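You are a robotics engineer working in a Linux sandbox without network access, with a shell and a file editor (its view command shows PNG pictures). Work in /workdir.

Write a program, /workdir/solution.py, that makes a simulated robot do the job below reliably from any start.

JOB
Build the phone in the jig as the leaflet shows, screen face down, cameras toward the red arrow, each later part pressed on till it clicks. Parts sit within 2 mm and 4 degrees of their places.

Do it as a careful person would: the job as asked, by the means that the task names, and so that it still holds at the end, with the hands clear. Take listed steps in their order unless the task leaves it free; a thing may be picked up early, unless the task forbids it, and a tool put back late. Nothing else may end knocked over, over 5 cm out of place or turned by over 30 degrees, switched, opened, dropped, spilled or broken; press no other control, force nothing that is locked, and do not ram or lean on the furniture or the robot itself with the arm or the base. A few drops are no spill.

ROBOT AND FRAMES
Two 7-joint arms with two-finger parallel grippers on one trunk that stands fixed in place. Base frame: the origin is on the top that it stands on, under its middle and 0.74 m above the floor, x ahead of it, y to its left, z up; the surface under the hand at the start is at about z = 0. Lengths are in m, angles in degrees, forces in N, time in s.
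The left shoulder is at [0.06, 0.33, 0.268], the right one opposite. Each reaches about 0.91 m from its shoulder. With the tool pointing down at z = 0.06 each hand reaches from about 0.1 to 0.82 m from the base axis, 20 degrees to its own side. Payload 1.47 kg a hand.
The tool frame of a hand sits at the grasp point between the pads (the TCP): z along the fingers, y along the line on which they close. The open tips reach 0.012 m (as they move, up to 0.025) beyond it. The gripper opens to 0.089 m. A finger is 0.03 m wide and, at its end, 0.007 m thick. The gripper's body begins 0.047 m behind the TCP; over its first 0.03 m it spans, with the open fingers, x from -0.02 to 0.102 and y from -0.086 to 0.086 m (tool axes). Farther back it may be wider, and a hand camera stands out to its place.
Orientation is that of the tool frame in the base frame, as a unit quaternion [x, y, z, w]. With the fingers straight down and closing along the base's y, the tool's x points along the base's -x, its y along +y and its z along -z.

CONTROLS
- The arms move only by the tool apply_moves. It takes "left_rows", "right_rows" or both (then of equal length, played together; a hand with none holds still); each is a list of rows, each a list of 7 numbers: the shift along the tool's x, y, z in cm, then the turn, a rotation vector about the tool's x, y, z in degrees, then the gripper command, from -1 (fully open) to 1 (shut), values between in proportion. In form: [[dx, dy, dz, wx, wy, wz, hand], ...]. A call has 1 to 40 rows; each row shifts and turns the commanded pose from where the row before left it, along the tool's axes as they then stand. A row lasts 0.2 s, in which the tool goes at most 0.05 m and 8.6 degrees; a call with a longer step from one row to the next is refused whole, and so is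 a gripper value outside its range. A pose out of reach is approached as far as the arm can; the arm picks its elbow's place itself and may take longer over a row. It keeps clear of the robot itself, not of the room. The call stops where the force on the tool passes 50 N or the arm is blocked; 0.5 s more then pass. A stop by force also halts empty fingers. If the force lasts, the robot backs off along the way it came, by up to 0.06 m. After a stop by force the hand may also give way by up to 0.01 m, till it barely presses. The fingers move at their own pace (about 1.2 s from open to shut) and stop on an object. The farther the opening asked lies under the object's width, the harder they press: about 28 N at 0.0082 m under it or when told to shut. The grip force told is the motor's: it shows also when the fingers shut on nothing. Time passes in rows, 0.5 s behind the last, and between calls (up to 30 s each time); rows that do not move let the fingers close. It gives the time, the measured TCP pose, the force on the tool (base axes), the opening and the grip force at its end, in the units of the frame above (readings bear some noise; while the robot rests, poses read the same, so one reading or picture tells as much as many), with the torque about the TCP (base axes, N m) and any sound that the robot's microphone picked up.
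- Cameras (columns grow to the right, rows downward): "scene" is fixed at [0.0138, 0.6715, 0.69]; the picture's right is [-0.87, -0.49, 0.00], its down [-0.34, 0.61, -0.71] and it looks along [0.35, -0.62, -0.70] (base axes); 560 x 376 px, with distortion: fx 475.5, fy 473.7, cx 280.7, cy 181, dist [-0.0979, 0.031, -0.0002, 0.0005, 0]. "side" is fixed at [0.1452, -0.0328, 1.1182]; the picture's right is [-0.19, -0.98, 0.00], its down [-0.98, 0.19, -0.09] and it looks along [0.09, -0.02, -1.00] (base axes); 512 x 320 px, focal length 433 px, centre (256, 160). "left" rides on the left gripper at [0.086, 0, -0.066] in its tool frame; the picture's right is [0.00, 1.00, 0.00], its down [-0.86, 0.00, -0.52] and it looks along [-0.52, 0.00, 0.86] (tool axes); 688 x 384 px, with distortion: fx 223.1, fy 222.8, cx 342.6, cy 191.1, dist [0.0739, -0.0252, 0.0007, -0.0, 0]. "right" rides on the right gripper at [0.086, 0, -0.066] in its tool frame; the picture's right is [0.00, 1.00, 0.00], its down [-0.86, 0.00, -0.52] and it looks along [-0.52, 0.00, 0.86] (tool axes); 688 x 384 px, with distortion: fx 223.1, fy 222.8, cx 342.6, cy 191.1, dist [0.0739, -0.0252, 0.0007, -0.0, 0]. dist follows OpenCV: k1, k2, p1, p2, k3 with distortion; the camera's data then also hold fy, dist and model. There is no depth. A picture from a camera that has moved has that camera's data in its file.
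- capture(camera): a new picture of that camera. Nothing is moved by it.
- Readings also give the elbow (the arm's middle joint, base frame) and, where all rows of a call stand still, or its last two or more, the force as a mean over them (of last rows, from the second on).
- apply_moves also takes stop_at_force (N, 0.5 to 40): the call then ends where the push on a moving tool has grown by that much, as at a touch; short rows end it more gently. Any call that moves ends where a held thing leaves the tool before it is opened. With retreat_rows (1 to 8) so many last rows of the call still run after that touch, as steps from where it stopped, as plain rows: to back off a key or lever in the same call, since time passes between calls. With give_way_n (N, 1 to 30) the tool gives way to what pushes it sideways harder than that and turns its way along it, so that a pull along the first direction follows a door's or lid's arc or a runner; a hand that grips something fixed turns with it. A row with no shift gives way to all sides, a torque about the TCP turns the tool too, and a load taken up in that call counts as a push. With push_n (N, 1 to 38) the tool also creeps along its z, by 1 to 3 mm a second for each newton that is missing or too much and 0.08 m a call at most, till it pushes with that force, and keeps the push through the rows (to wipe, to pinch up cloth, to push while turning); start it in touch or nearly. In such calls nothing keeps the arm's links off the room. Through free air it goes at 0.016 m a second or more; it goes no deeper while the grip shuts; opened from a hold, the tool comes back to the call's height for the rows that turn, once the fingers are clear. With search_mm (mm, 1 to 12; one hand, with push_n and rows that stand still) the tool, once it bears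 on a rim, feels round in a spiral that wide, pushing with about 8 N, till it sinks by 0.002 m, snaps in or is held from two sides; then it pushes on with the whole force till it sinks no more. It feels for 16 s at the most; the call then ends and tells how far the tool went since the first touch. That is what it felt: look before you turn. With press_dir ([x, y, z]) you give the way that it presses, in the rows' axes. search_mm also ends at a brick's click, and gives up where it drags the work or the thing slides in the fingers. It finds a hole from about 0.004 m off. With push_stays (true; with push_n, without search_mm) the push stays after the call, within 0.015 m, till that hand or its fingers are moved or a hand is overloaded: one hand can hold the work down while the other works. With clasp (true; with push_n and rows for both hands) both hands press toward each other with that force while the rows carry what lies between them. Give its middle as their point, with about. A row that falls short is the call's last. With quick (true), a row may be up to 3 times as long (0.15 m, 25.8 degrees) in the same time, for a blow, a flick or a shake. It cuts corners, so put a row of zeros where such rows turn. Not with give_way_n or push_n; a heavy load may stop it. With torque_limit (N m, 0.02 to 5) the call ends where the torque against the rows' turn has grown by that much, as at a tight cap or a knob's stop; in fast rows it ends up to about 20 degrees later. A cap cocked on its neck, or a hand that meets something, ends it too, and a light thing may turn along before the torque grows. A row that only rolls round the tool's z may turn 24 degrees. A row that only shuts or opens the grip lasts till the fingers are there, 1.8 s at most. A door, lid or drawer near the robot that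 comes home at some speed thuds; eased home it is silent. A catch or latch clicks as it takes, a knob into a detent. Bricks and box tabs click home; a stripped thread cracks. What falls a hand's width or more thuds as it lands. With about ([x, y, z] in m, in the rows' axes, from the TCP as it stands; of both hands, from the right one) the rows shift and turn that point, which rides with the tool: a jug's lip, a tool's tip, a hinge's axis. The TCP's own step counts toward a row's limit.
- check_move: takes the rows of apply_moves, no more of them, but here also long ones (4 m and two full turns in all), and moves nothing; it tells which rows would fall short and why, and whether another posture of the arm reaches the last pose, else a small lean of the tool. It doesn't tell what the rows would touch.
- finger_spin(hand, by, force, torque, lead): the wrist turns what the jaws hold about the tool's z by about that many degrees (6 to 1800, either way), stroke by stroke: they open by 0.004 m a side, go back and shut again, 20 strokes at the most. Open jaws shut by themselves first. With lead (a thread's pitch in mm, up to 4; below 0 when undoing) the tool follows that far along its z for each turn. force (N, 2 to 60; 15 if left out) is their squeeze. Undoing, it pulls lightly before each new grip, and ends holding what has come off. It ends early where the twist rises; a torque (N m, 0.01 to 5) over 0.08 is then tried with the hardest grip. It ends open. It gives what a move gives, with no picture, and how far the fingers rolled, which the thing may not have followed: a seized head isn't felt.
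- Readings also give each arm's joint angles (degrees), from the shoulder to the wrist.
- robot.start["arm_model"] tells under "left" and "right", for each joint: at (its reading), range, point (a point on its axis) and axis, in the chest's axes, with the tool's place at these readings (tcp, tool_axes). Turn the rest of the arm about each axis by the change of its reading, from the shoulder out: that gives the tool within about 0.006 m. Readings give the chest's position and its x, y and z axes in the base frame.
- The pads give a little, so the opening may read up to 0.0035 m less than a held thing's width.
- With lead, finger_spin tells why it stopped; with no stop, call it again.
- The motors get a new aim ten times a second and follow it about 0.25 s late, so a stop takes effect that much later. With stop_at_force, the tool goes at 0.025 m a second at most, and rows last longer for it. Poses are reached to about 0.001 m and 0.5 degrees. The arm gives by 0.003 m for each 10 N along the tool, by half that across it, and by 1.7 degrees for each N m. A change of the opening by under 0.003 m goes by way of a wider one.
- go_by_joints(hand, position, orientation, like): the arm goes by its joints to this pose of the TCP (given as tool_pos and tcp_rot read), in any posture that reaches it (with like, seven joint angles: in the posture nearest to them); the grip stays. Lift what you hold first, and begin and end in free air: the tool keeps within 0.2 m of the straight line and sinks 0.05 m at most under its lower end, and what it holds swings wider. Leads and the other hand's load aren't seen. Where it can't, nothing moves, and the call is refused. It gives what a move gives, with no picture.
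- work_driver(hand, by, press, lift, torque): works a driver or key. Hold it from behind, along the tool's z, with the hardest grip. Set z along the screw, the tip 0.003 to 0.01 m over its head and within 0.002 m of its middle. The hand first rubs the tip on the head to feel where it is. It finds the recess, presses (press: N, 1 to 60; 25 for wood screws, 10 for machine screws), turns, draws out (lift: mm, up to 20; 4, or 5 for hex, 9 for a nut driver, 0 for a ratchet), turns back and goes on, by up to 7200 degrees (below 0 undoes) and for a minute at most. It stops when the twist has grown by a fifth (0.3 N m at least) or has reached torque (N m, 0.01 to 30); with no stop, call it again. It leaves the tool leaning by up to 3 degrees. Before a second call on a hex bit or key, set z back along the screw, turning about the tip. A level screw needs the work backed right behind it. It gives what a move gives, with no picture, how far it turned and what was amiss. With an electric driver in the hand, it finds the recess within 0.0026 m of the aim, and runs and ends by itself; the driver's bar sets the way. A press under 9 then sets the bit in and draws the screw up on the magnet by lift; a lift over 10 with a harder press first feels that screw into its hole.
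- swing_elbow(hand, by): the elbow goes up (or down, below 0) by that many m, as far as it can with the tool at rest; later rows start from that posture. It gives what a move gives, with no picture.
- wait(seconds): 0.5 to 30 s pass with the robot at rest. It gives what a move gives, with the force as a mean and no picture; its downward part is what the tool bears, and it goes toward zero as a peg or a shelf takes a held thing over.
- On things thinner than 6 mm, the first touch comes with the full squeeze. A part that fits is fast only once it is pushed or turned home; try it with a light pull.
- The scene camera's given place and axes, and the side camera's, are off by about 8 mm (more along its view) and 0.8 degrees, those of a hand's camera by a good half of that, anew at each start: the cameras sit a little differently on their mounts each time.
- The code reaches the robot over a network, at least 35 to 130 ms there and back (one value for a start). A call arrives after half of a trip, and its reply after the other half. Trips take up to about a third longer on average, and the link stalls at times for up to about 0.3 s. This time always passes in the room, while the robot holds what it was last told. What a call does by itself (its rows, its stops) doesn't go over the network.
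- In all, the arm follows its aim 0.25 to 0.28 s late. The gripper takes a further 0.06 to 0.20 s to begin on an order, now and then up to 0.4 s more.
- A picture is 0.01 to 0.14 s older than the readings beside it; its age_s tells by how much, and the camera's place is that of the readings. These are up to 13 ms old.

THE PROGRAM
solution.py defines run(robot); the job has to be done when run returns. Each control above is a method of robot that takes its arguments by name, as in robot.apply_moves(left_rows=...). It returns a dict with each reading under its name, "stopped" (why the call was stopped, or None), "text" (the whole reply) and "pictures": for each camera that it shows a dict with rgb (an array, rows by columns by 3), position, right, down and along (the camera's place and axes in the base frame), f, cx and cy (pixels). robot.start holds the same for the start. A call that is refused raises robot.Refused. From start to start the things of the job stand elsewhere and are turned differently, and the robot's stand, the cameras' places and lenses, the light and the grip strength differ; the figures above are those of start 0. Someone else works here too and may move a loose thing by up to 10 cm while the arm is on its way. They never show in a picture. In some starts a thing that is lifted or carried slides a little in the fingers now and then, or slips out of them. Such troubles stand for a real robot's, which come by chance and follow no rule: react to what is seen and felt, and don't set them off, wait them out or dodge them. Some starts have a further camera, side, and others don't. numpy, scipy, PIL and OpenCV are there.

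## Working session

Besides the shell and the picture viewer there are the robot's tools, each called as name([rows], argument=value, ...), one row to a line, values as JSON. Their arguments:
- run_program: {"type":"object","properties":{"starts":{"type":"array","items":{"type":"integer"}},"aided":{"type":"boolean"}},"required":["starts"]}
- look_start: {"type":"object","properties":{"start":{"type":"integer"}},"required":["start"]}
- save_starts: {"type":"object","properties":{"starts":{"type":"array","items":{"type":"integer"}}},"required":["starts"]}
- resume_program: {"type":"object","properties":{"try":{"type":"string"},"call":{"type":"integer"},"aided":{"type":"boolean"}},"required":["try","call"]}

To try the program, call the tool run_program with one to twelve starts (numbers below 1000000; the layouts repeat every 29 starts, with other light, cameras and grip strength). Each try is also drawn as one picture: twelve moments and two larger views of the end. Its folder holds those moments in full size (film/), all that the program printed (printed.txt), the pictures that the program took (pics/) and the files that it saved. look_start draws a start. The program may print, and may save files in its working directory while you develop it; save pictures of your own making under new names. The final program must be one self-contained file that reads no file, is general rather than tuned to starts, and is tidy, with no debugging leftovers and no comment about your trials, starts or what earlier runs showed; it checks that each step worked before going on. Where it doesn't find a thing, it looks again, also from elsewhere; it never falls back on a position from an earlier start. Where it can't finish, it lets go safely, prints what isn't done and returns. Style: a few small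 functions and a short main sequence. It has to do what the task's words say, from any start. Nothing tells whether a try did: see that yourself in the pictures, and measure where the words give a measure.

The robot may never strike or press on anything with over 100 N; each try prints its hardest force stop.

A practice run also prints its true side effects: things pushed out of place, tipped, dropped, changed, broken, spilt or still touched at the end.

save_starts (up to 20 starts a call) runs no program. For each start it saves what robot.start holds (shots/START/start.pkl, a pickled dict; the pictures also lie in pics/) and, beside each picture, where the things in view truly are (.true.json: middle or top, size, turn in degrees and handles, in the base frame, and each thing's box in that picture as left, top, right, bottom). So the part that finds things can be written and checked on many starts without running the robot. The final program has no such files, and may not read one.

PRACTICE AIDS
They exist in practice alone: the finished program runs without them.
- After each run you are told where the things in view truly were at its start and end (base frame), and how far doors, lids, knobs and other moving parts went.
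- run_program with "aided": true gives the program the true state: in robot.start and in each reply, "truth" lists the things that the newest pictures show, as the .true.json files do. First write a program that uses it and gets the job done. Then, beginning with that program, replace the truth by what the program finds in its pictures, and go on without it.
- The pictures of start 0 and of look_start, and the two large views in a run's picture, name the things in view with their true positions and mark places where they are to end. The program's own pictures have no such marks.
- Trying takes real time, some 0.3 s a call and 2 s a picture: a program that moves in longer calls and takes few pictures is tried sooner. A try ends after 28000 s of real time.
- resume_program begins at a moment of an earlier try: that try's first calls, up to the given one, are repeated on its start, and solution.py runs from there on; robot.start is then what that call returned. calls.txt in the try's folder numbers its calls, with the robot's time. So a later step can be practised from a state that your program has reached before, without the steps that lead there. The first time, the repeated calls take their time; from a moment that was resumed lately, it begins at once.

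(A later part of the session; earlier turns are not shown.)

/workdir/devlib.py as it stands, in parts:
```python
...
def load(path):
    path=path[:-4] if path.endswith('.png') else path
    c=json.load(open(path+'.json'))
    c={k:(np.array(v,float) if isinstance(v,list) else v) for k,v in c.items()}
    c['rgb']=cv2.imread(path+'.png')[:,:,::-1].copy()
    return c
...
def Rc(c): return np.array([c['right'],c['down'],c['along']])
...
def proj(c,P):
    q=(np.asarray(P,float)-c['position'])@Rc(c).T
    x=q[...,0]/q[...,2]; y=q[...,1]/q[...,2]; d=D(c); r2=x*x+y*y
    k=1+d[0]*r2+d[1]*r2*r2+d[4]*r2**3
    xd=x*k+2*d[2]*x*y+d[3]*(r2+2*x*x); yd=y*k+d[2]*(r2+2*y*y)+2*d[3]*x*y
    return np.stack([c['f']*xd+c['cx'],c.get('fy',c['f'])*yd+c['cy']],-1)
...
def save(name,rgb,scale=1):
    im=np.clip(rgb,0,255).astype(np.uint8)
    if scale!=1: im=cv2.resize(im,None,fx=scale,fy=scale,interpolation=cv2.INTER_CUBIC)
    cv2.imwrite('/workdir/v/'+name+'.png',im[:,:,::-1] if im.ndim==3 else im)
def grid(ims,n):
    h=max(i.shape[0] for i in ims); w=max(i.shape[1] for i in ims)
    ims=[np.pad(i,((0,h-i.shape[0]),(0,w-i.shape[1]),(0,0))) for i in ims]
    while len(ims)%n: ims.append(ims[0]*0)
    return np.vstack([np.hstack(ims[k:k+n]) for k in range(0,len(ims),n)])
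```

```bash
cd /workdir; head -24 runs/005_start0/printed.txt | cut -c1-110; python3 - <<'E'
from devlib import *
S=pickle.load(open('runs/005_start0/left.pkl','rb'))
from scipy.spatial.transform import Rotation as Rot
np.set_printoptions(suppress=True,linewidth=200,precision=4)
for c in S[:15]:
    print(c['R'].T@(c['position']-c['p']), (Rc(c)@c['R']).ravel())
save('a',grid([S[i]['rgb'] for i in (0,2,3,4,6,8,17,19)],2))
E
```

```text
left go [ 0.3  -0.02  0.06] err [-0.7  0.2 -0.4] [-0.11  0.    0.  ] None 2.0 1.76 F [0.1, -0.5, 0.5] w 0.0887
left go [ 0.2993 -0.0198  0.0596] err [0.1 0.1 0. ] [0.11 0.   0.  ] None 2.8 0.73 F [-0.3, 0.5, -0.7] w 0.088
left go [ 0.2994 -0.0197  0.0596] err [ 0.  -0.1  0. ] [0. 0. 0.] None 3.5 0.74 F [0.1, -0.5, 0.2] w 0.0887 0.
left go [ 0.3  -0.02  0.06] err [-0.1 -0.7 -0.3] [0. 0. 0.] None 4.3 0.57 F [-0.4, 0.9, -0.3] w 0.0887 0.1 
left go [ 0.3  -0.02  0.06] err [ 0.7 -0.1 -0.4] [0. 0. 0.] None 5.1 0.55 F [0.3, -0.3, -0.3] w 0.0887 0.0 
left go [ 0.3  -0.02  0.06] err [-0.4  0.4  0.8] [-0.    0.   -0.11] None 5.8 1.35 F [1.0, 1.3, -0.7] w 0.0887
left go [ 0.3005 -0.02    0.06  ] err [-0.3  0.7 -0.2] [0. 0. 0.] None 6.6 0.76 F [-0.3, 0.2, 0.3] w 0.0887 0.
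left go [ 0.3005 -0.019   0.06  ] err [-0.3 -0.3 -0.1] [0. 0. 0.] None 7.4 0.76 F [-0.7, -0.6, -0.2] w 0.0887 
left go [ 0.3005 -0.019   0.0597] err [-0.3 -0.3  0.2] [0. 0. 0.] None 8.2 0.61 F [0.1, -0.2, -1.1] w 0.0887 0
left go [ 0.305 -0.02   0.06 ] err [ 0.7 -0.2 -0.2] [0. 0. 0.] None 8.9 0.8 F [0.7, 0.8, 0.4] w 0.0887 0.1 
left go [ 0.3  -0.02  0.05] err [-0.2 -0.1  0.5] [0. 0. 0.] None 9.7 0.81 F [-0.1, 0.6, -0.2] w 0.0887 0.1 
left go [ 0.3  -0.02  0.06] err [-0.3 -0.6  0.4] [0. 0. 0.] None 10.5 1.04 F [-0.5, -0.3, 0.3] w 0.0887 0.1 
left go [ 0.35 -0.02  0.11] err [ 0.7  0.2 -0.7] [0. 0. 0.] None 11.8 1.56 F [0.4, 0.1, 0.1] w 0.0887 0.0 
left go [ 0.3  -0.02  0.06] err [-0.6  0.4 -0.2] [0. 0. 0.] None 13.2 1.11 F [-0.1, -1.2, 0.3] w 0.0887 0.1 
left go [ 0.35 -0.02  0.11] err [ 1.1 -0.3 -0.9] [0. 0. 0.] None 15.2 1.55 F [0.0, 1.3, -0.4] w 0.0887 0.1 
left go [ 0.3  -0.02  0.06] err [-1.2  0.4  0.3] [0. 0. 0.] None 17.1 1.46 F [1.0, -0.5, -0.3] w 0.0887 0.0 
left go [ 0.35 -0.02  0.11] err [ 1.1 -0.5  0.4] [-0.    0.   -0.11] None 19.3 2.32 F [0.1, -0.3, 0.9] w 0.088
left go [ 0.3  -0.02  0.06] err [-1.5  0.  -0.3] [-0.11  0.    0.  ] None 21.6 1.86 F [-0.1, 0.1, -0.1] w 0.08
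left go [ 0.302 -0.02   0.06 ] err [0.9 0.1 0. ] [-0.    0.   -0.11] None 22.4 0.82 F [0.6, -0.7, -0.6] w 0.08
[43.2, 8.9, 11.9, 137.8, -3.3, 33.6, -122.3]
left go [ 0.282 -0.02   0.12 ] err [-1.4  0.9  0.2] [ 0.11 -0.11  0.46] None 23.6 1.01 F [-0.8, 0.5, -0.2] w 0
[43.7, -1.6, 14.0, 138.1, 0.6, 43.3, -123.1]
left go [ 0.232 -0.02   0.12 ] err [ 1.1 -0.1  0.6] [ 0.07 -0.15 -0.25] None 24.8 1.13 F [-0.3, 0.2, 0.9] w 0.
[51.2, -8.9, 19.7, 148.3, -27.6, 36.6, -87.1]
[ 0.0873  0.0003 -0.0661] [-0.0015  1.     -0.0004 -0.856  -0.0014 -0.517  -0.517  -0.0004  0.856 ]
[ 0.0871  0.0005 -0.0661] [ 0.0002  1.     -0.0009 -0.8566 -0.0002 -0.5162 -0.5162  0.0007  0.8565]
[ 0.0873  0.0001 -0.0666] [-0.0027  1.     -0.0019 -0.8557 -0.0033 -0.5175 -0.5175  0.0003  0.8557]
[ 0.0867  0.0004 -0.066 ] [ 0.0001  1.     -0.0014 -0.8558 -0.0006 -0.5174 -0.5174  0.0014  0.8558]
[ 0.0869  0.0009 -0.0657] [-0.0011  1.     -0.0012 -0.8557 -0.0017 -0.5175 -0.5174  0.0004  0.8557]
[ 0.086   0.0006 -0.0659] [-0.0016  1.      0.0016 -0.8555 -0.0005 -0.5178 -0.5178 -0.0023  0.8555]
[ 0.0859  0.0009 -0.0659] [-0.0009  1.      0.0012 -0.8551 -0.     -0.5185 -0.5185 -0.0014  0.8551]
[ 0.0855  0.0003 -0.0661] [ 0.0002  1.      0.0011 -0.8561  0.0008 -0.5167 -0.5167 -0.0009  0.8562]
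[ 0.086  -0.0006 -0.066 ] [-0.0011  1.      0.0001 -0.8565 -0.0009 -0.5164 -0.5164 -0.0007  0.8564]
[ 0.0857  0.0003 -0.0668] [-0.0005  1.      0.0011 -0.8565  0.0001 -0.5162 -0.5162 -0.0012  0.8565]
[ 0.0861 -0.0007 -0.0661] [-0.0023  1.      0.001  -0.8561 -0.0014 -0.5169 -0.5169 -0.0021  0.8561]
[ 0.0867 -0.0008 -0.0663] [-0.0003  1.     -0.001  -0.8559 -0.0009 -0.5172 -0.5172  0.0006  0.8559]
[ 0.0857 -0.0001 -0.0662] [-0.0004  1.      0.0009 -0.8561  0.0001 -0.5168 -0.5168 -0.001   0.8561]
[ 0.086   0.0008 -0.0658] [ 0.0006  1.      0.0001 -0.8552  0.0005 -0.5182 -0.5182  0.0003  0.8552]
[ 0.0868  0.0003 -0.0659] [-0.0007  1.     -0.0007 -0.8559 -0.0009 -0.5171 -0.5171  0.0002  0.8559]
```

View /workdir/v/a.png

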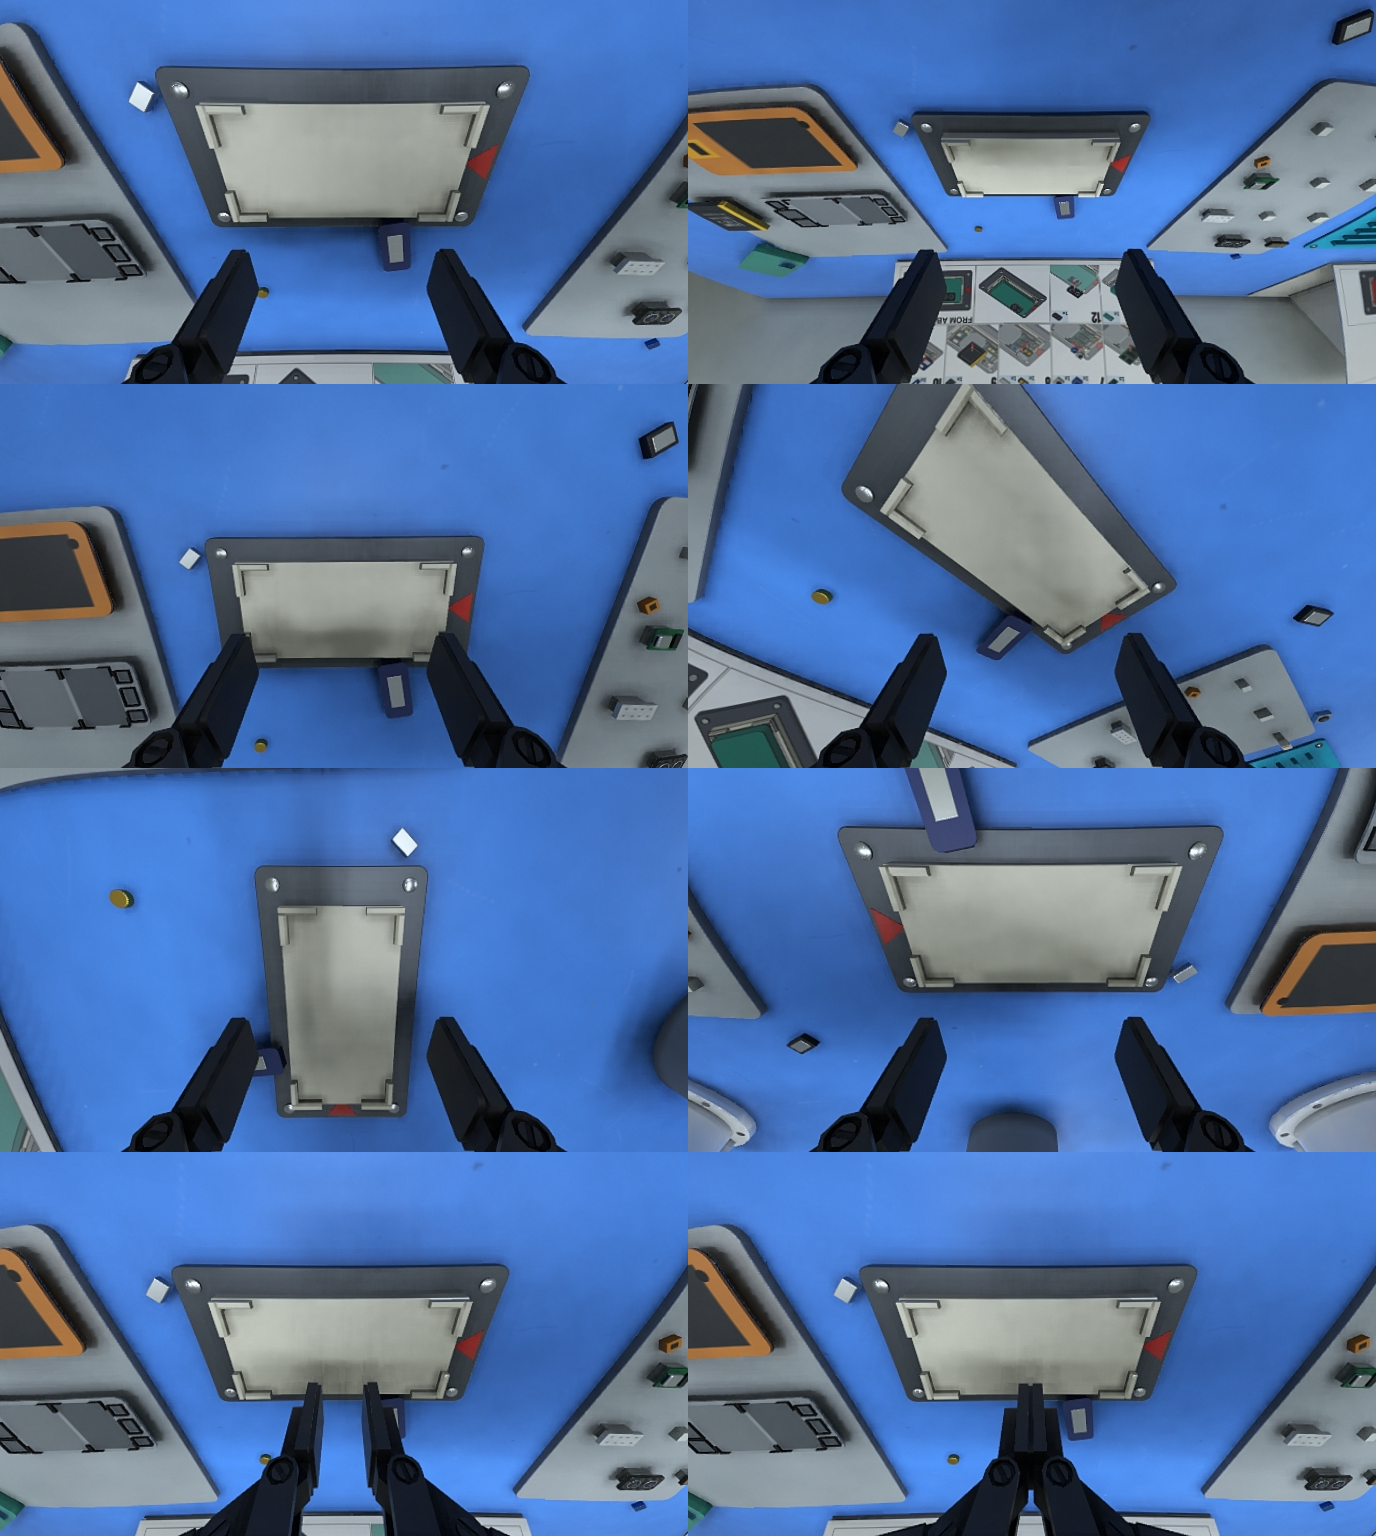

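```bash
cd /workdir; cat >> devlib.py <<'E'
def ortho(c,T,half,res=10,z=0.0):
    """c in mm; T part pose 4x4 (mm); picture of the plane z of the part frame, x right, y up"""
    xs=(np.arange(int(2*half[0]*res))+.5)/res-half[0]; ys=half[1]-(np.arange(int(2*half[1]*res))+.5)/res
    X,Y=np.meshgrid(xs,ys); P=np.stack([X,Y,X*0+z],-1)@T[:3,:3].T+T[:3,3]
    uv=proj(c,P).astype(np.float32)
    return cv2.remap(c['rgb'],uv[...,0],uv[...,1],cv2.INTER_CUBIC)
def ticks(im,half,res,step=10,lines=False):
    im=np.ascontiguousarray(im).copy()
    for v in np.arange(-(half[0]//step)*step,half[0],step):
        u=int((v+half[0])*res); cv2.line(im,(u,0),(u,im.shape[0] if lines else 8),(255,255,0),1); cv2.putText(im,'%g'%v,(u+2,20),0,0.4,(255,255,0))
    for v in np.arange(-(half[1]//step)*step,half[1],step):
        u=int((half[1]-v)*res); cv2.line(im,(0,u),(im.shape[1] if lines else 8,u),(255,255,0),1); cv2.putText(im,'%g'%v,(10,u+4),0,0.4,(255,255,0))
    return im
def pose(x,y,z,yaw):
    T=np.eye(4); a=np.radians(yaw); T[:2,:2]=[[np.cos(a),-np.sin(a)],[np.sin(a),np.cos(a)]]; T[:3,3]=x,y,z; return T
def mm(c):
    c=dict(c); c['position']=np.array(c['position'])*1000
    if 'p' in c: c['p']=c['p']*1000
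    return c
np.set_printoptions(suppress=True,linewidth=200,precision=3)
E
python3 - <<'E'
from devlib import *
S=[mm(c) for c in pickle.load(open('runs/005_start0/left.pkl','rb'))]
T=pose(262,-20,0,-90)
ims=[ticks(ortho(S[i],T,(95,60),8,13),(95,60),8) for i in (0,8)]
save('a',np.vstack(ims))
E
```

```text
(no output)
```

View /workdir/v/a.png

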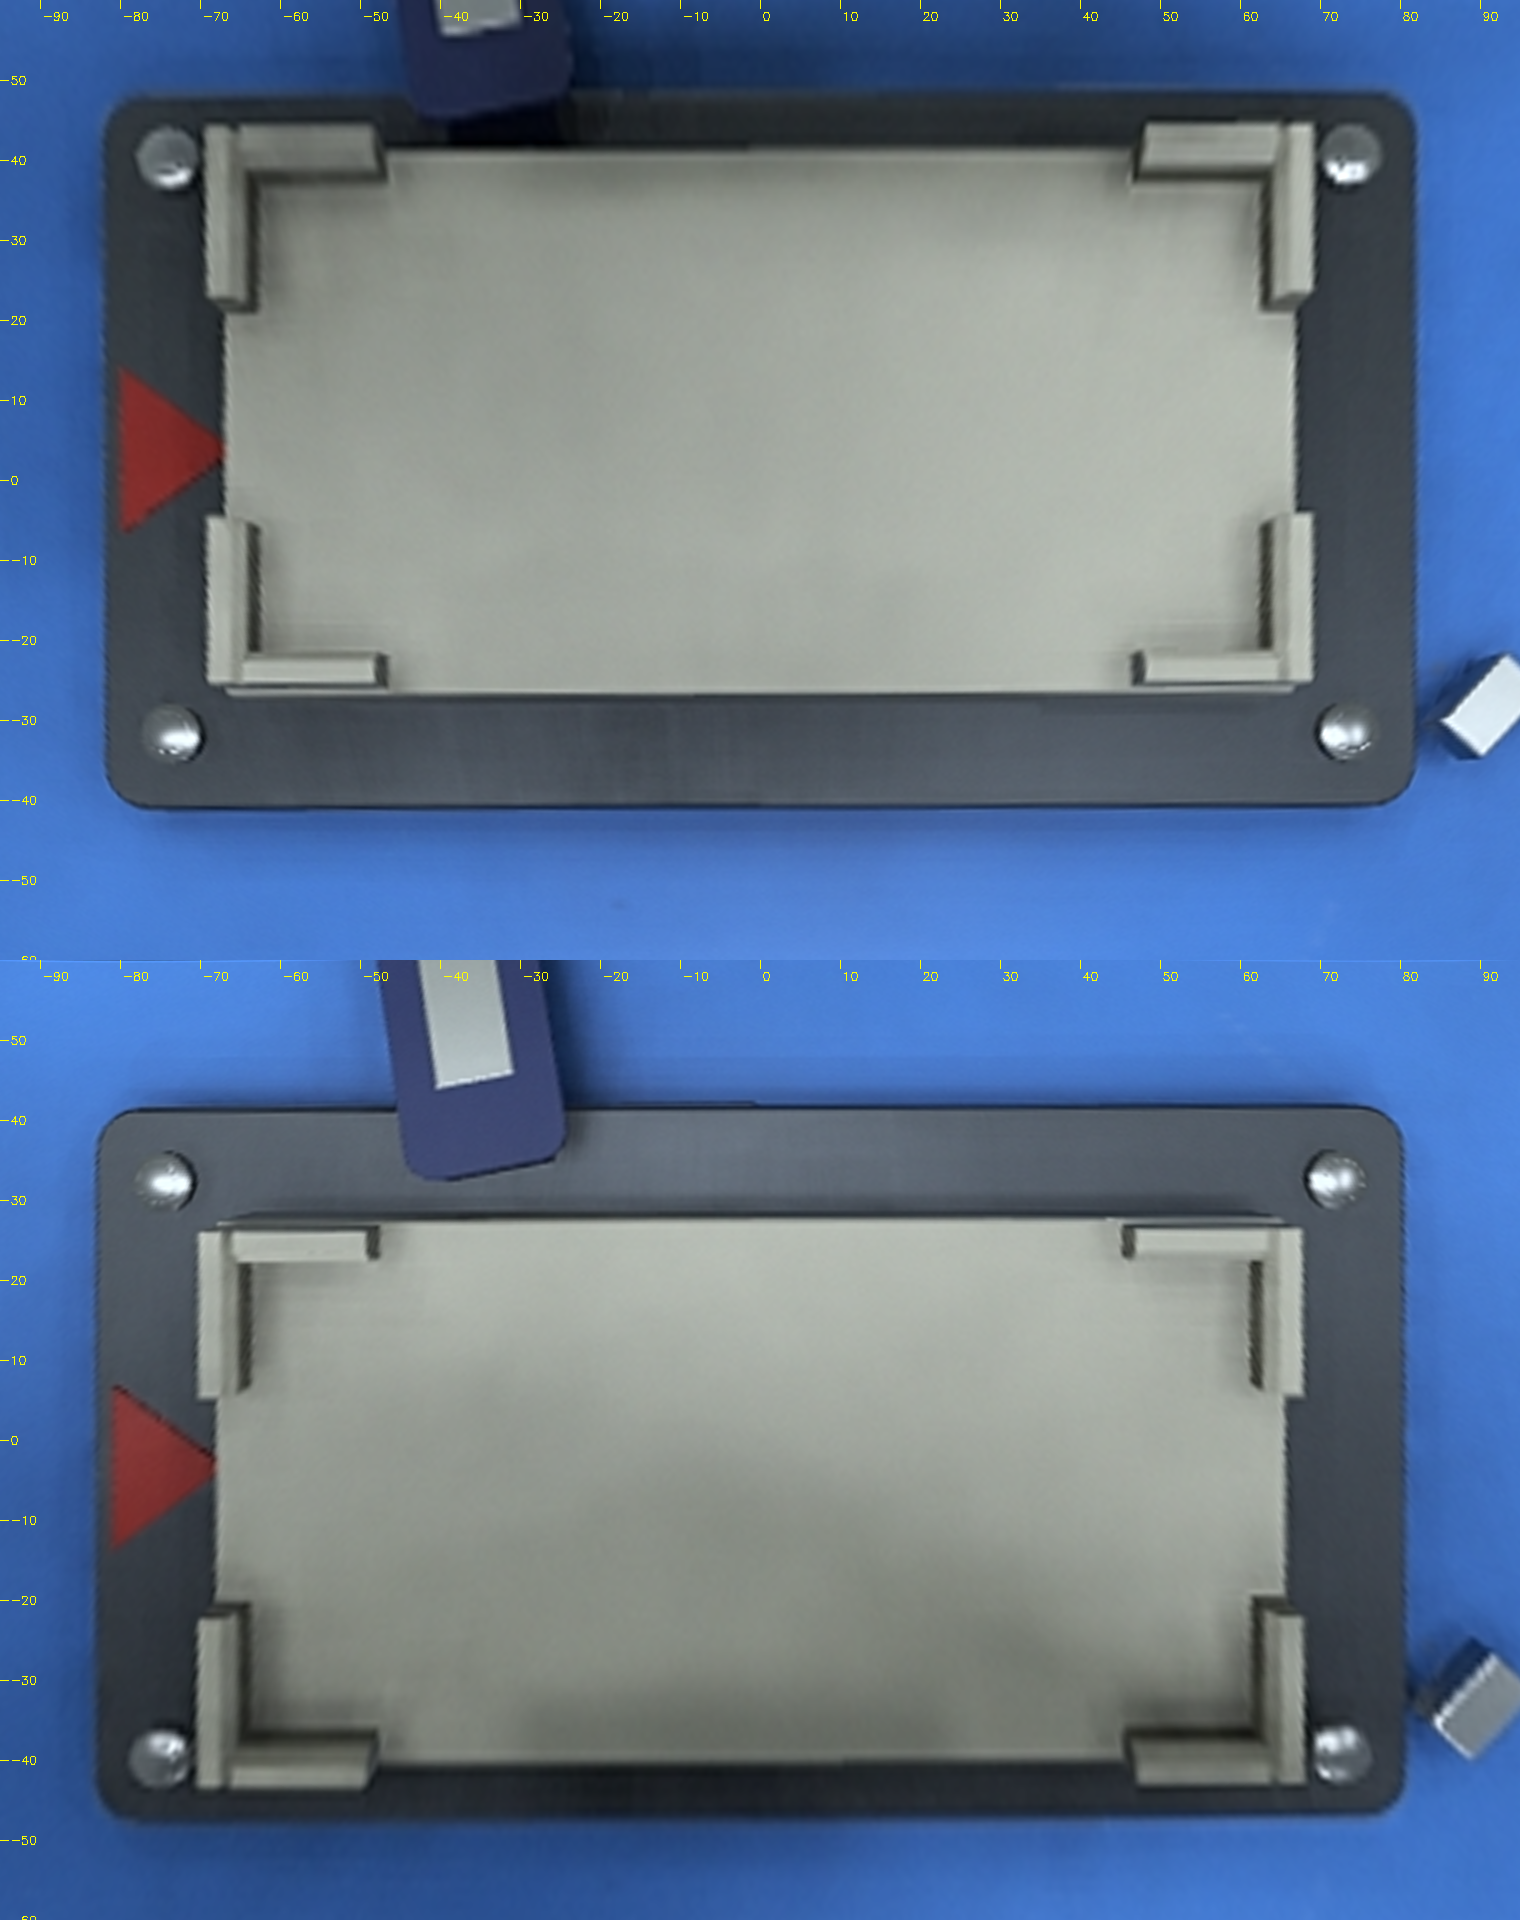

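```bash
cd /workdir; cat > vis.py <<'E'
import numpy as np, cv2
from scipy.spatial.transform import Rotation as Rot

def pose(x=0., y=0., z=0., yaw=0.):
    T = np.eye(4); T[:3, :3] = Rot.from_euler('z', yaw, degrees=True).as_matrix(); T[:3, 3] = x, y, z
    return T
def twist(v):
    T = np.eye(4); T[:3, :3] = Rot.from_rotvec(v[3:]).as_matrix(); T[:3, 3] = v[:3]
    return T
def untwist(T): return np.r_[T[:3, 3], Rot.from_matrix(T[:3, :3]).as_rotvec()]
def apply(T, P): return np.asarray(P, float) @ T[:3, :3].T + T[:3, 3]
inv = np.linalg.inv

class View:
    def __init__(s, pic, T=None):
        s.rgb = pic['rgb']; s.f = np.array([pic['f'], pic.get('fy', pic['f'])]); s.c = np.array([pic['cx'], pic['cy']])
        s.dist = np.array(pic.get('dist', np.zeros(5)), float)
        s.T = np.eye(4); s.T[:3, :3] = Rot.from_matrix(np.array([pic['right'], pic['down'], pic['along']]).T).as_matrix(); s.T[:3, 3] = np.array(pic['position'])*1000
        s.raw = s.T.copy(); s.blur = 0.7; s.mask = np.ones(s.rgb.shape[:2], np.float32)
    def pixels(s, Q):
        z = np.maximum(Q[..., 2], 1.)
        x, y = np.clip(Q[..., 0]/z, -1.9, 1.9), np.clip(Q[..., 1]/z, -1.9, 1.9); r2 = np.minimum(x*x+y*y, 3.6); d = s.dist
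        k = 1+r2*(d[0]+r2*(d[1]+r2*d[4]))
        return np.stack([x*k+2*d[2]*x*y+d[3]*(r2+2*x*x), y*k+d[2]*(r2+2*y*y)+2*d[3]*x*y], -1)*s.f+s.c
    def project(s, P): return s.pixels(apply(inv(s.T), P))
    def rays(s, uv):
        K = np.array([[s.f[0], 0, s.c[0]], [0, s.f[1], s.c[1]], [0, 0, 1]])
        n = cv2.undistortPoints(np.array(uv, float).reshape(-1, 1, 2), K, s.dist).reshape(-1, 2)
        return np.c_[n, np.ones(len(n))]
    def on_level(s, uv, z):
        r = s.rays(uv) @ s.T[:3, :3].T
        return s.T[:3, 3]+r*((z-s.T[2, 3])/r[:, 2])[:, None]

def outline(x, y, lx, ly, r=0.):
    pts = []
    for k, (sx, sy) in enumerate([(1, 1), (-1, 1), (-1, -1), (1, -1)]):
        for a in np.radians(90*k+(np.linspace(0, 90, 5) if r else np.zeros(1))):
            pts.append((x+sx*(lx/2-r)+r*np.cos(a), y+sy*(ly/2-r)+r*np.sin(a)))
    return np.array(pts)
def box(x, y, lx, ly, z0, z1, colour, r=0.): return outline(x, y, lx, ly, r), z0, z1, colour
def disc(x, y, d, z0, z1, colour): return box(x, y, d, d, z0, z1, colour, d/2-1e-3)
def subdivide(P, step=15.):
    Q = np.roll(P, -1, 0)
    return np.vstack([np.linspace(a, b, int(np.linalg.norm(b-a)/step)+1, endpoint=False) for a, b in zip(P, Q)])

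class Model:
    def __init__(s, prisms):
        verts, s.faces, s.colours, s.normals, centres, owner = [], [], [None], [np.zeros(3)], [], []
        labels = {}; n = 0; s.spans = []; fn = []; fp = []
        for i, (P, z0, z1, colour) in enumerate(prisms):
            lo, hi = np.c_[P, np.full(len(P), z0)], np.c_[P, np.full(len(P), z1)]
            faces = [(hi, np.array([0, 0, 1.]))]
            if z1 > z0:
                faces.append((lo, np.array([0, 0, -1.])))
                for a in range(len(P)):
                    b = (a+1) % len(P); e = P[b]-P[a]
                    if np.linalg.norm(e) > 0.01:
                        faces.append((np.array([lo[a], lo[b], hi[b], hi[a]]), np.array([e[1], -e[0], 0])/np.linalg.norm(e)))
            for F, normal in faces:
                k = int(np.argmax(np.abs(normal)+[1e-3, 0, 0])); key = (colour, k, normal[k] > 0)
                if key not in labels:
                    labels[key] = len(s.colours); s.colours.append(colour); s.normals.append(np.eye(3)[k]*np.sign(normal[k]))
                F = subdivide(F); verts.append(F); s.faces.append((n, n+len(F), labels[key])); n += len(F); fn.append(normal); fp.append(F[0]); owner.append(i)
            s.spans.append(np.r_[P.min(0), z0, P.max(0), z1])
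        s.verts, s.fn, s.fp, s.owner, s.spans = np.vstack(verts), np.array(fn), np.array(fp), np.array(owner), np.array(s.spans)
        s.lo, s.hi = s.verts.min(0), s.verts.max(0)
    def draw(s, view, C, roi, ss):
        """label picture; C = pose of the model in the camera"""
        eye = inv(C)[:3, 3]
        uv = np.round((((view.pixels(apply(C, s.verts))-roi[:2]+.5)*ss-.5))*16).astype(np.int32)
        im = np.zeros(((roi[3]-roi[1])*ss, (roi[2]-roi[0])*ss), np.uint8)
        front = np.flatnonzero(((eye-s.fp)*s.fn).sum(1) > 0)
        far = np.linalg.norm(np.clip(eye, s.spans[:, :3], s.spans[:, 3:])[:, :2]-eye[:2], axis=1)
        level = s.spans[:, 2] if eye[2] > s.lo[2] else -s.spans[:, 5]
        solid = s.spans[:, 5] > s.spans[:, 2]
        key = level*1e3+np.where(solid, -far, -500+np.arange(len(far)))*1e-3
        for k in front[np.lexsort((np.abs(s.fn[front, 2]), key[s.owner[front]]))]:
            a, b, label = s.faces[k]
            cv2.fillPoly(im, [uv[a:b]], label, cv2.LINE_8, 4)
        return im
    def roi(s, view, C, pad):
        uv = view.pixels(apply(C, s.verts)); h, w = view.rgb.shape[:2]
        return np.clip(np.r_[np.floor(uv.min(0))-pad, np.ceil(uv.max(0))+pad], 0, [w, h, w, h]).astype(int)
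    def cover(s, view, C, roi, ss=4):
        im = s.draw(view, C, roi, ss); h, w = im.shape[0]//ss, im.shape[1]//ss; K = len(s.colours)
        cell = (np.arange(h*ss)[:, None]//ss*w+np.arange(w*ss)//ss)*K
        A = np.bincount((cell+im).ravel(), minlength=h*w*K).reshape(h, w, K).astype(np.float32)/ss**2
        used = np.flatnonzero(A.sum((0, 1)) > 0.5)
        return blur(np.ascontiguousarray(A[..., used]), view.blur), used

def blur(A, sigma): return cv2.GaussianBlur(A, (0, 0), sigma, borderType=cv2.BORDER_REPLICATE).reshape(A.shape)

def compare(model, view, C, roi=None, wide=3., ss=4, soft=0., keep=None):
    """Residual between the picture and the model, each face painted in its best-fitting colour."""
    roi = model.roi(view, C, 6) if roi is None else roi
    A, used = model.cover(view, C, roi, ss)
    I = view.rgb[roi[1]:roi[3], roi[0]:roi[2]].astype(np.float32)
    if soft: A, I = blur(A, soft), blur(I, soft)
    w = view.mask[roi[1]:roi[3], roi[0]:roi[2]]
    Ah, Ih = A-blur(A, wide), I-blur(I, wide)
    on = (np.abs(Ah).max(2) > 0.03) & (w > 0)
    a, b = Ah[on], Ih[on]; K = A.shape[2]
    Af = (A*w[..., None]).reshape(-1, K); N0 = 0.01*Af.T @ A.reshape(-1, K)+0.02*(np.eye(K)-1/K); b0 = 0.01*Af.T @ I.reshape(-1, 3)
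    wt = np.ones(len(a), np.float32)
    for _ in range(2):
        aw = a*wt[:, None]
        col = np.linalg.solve(aw.T @ a+N0+1e-6*np.eye(K), aw.T @ b+b0).astype(np.float32)
        r = b-a @ col; e = (r*r).sum(1); wt = 1/(1+e/(6*np.median(e)+20))
    S = A @ col; Sh = Ah @ col
    return dict(roi=roi, on=on, r=r, wt=wt, S=S, Sh=Sh, I=I, b=b, col=col, used=used, A=A)

def normal_equations(model, view, C, **k):
    """H, g for a small twist of the model in its own frame."""
    m = compare(model, view, C, **k); roi = m['roi']; on = m['on']
    v, u = np.nonzero(on); ray = view.rays(np.c_[u+roi[0], v+roi[1]]); Ci = inv(C)
    d = ray @ Ci[:3, :3].T; eye = Ci[:3, 3]
    if (model.hi-model.lo)[:2].max() > 20: t = (0.3*model.lo[2]+0.7*model.hi[2]-eye[2])/d[:, 2]
    else: t = ((model.lo+model.hi)/2-eye) @ d.T/(d*d).sum(1)
    P = eye+d*t[:, None]; Q = apply(C, P); uv = view.pixels(Q)
    gx = cv2.Sobel(m['Sh'], -1, 1, 0, ksize=1)[on]/2; gy = cv2.Sobel(m['Sh'], -1, 0, 1, ksize=1)[on]/2
    J = []
    for k in range(6):
        e = np.eye(6)[k]*1e-3; duv = (view.pixels(apply(C @ twist(e), P))-uv)*1e3
        J.append(-(gx*duv[:, :1]+gy*duv[:, 1:]))
    J = np.stack(J, -1); Jw = (J*m['wt'][:, None, None]).reshape(-1, 6); J = J.reshape(-1, 6)
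    s2 = (m['wt']*(m['r']**2).sum(1)).mean()*10
    return Jw.T @ J/s2, Jw.T @ m['r'].ravel()/s2, m

def fit_single(model, view, C, sig=(10, 10, 10, .2, .2, .2), softs=(3, 3, 3, 2, 2, 1, 1, 0, 0, 0, 0)):
    C0 = C; W = np.diag(1/np.array(sig, float)**2)
    for soft in softs:
        H, g, m = normal_equations(model, view, C, soft=soft, wide=3+2*soft, ss=2 if soft else 4, roi=model.roi(view, C, 6+3*soft))
        C = C @ twist(np.linalg.solve(H+W, g-W @ untwist(inv(C0) @ C)))
    return C, H, m
E
cat > mdl_dev.py <<'E'
from vis import *
JP=dict(pl=171,pw=94,pz=6,pr=6,bl=132,bw=66.5,bz=14,wi=62.6,wj=29.4,wt=3.2,ww=20,wz=18,sx=77,sy=38,sd=7,sz=7,t0=-83,t1=-70,tw=11)
def jig(pl,pw,pz,pr,bl,bw,bz,wi,wj,wt,ww,wz,sx,sy,sd,sz,t0,t1,tw):
    P=[box(0,0,pl,pw,0,pz,'plate',pr),(np.array([(t1,0),(t0,tw),(t0,-tw)]),pz,pz,'red'),box(0,0,bl,bw,pz,bz,'cream')]
    for a in (1,-1):
        for b in (1,-1):
            P+=[box(a*(wi+wt/2),b*(wj+wt-ww/2),wt,ww,bz,wz,'stop%d%d'%(a,b)),box(a*(wi+wt-ww/2),b*(wj+wt/2),ww,wt,bz,wz,'stop%d%d'%(a,b))]
    return Model(P)
E
python3 - <<'E'
import devlib,pickle,time
from mdl_dev import *
S=[View(c) for c in pickle.load(open('runs/005_start0/left.pkl','rb'))][:15]
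M=jig(**JP); T=pose(262,-20,0,-90); out=[]
for i,v in enumerate(S):
    t=time.time()
    C,H,m=fit_single(M,v,inv(v.T)@T)
    x=untwist(inv(T)@v.T@C)
    print(i,x[:3],np.degrees(x[3:]),np.sqrt(np.diag(inv(H)))*[1,1,1,57,57,57],round(float(np.sqrt((m['r']**2).mean())),2),round(time.time()-t,2))
    if i in (0,4,6): out+= [m['I'],m['S']]
devlib.save('a',devlib.grid(out,2),2)
E
```

```text
0 [-1.404  3.704  3.215] [ 3.672 -1.638 -0.93 ] [0.069 0.039 0.066 0.129 0.11  0.041] 15.69 2.71
1 [0.446 5.819 2.721] [-0.345  0.531  0.278] [0.049 0.046 0.078 0.1   0.125 0.054] 12.74 1.42
2 [0.11  2.588 4.947] [ 2.042 -0.409 -0.23 ] [0.068 0.085 0.083 0.072 0.116 0.094] 17.29 1.15
3 [0.809 5.869 0.439] [-0.425  0.841  0.384] [0.05  0.032 0.05  0.072 0.097 0.037] 11.89 1.79
4 [-1.912  4.164  2.633] [ 0.468  0.759 -0.568] [0.036 0.028 0.051 0.106 0.074 0.028] 14.32 3.19
5 [-2.236  0.939  2.82 ] [0.176 2.457 0.046] [0.029 0.033 0.069 0.15  0.072 0.036] 11.53 1.89
6 [-5.256  0.606 -0.006] [0.159 0.606 0.133] [0.029 0.019 0.047 0.086 0.045 0.023] 12.17 2.08
7 [-1.888 -2.924  3.048] [1.371 0.942 0.107] [0.03  0.024 0.047 0.087 0.068 0.021] 12.56 2.76
8 [ 0.895 -4.154  2.33 ] [-0.479  1.898 -0.621] [0.061 0.032 0.048 0.093 0.091 0.036] 16.74 2.72
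9 [-0.909 -5.727  2.566] [-0.097  0.426  0.044] [0.049 0.044 0.077 0.097 0.118 0.041] 12.61 1.37
10 [ 1.782 -3.79   2.284] [ 0.207 -0.2   -0.264] [0.033 0.022 0.045 0.084 0.061 0.022] 11.55 2.82
11 [ 3.262 -0.15   2.062] [-0.136 -1.26   0.056] [0.027 0.028 0.062 0.134 0.061 0.032] 11.35 1.92
12 [ 0.121 -4.639  2.211] [ 0.113  0.811 -0.116] [0.054 0.036 0.041 0.062 0.079 0.046] 16.1 2.3
13 [-1.928  0.693  2.2  ] [0.249 2.069 0.007] [0.024 0.03  0.053 0.131 0.052 0.033] 11.81 2.09
14 [0.748 5.353 1.843] [0.361 0.497 0.2  ] [0.05  0.031 0.036 0.056 0.073 0.041] 14.87 2.09
```

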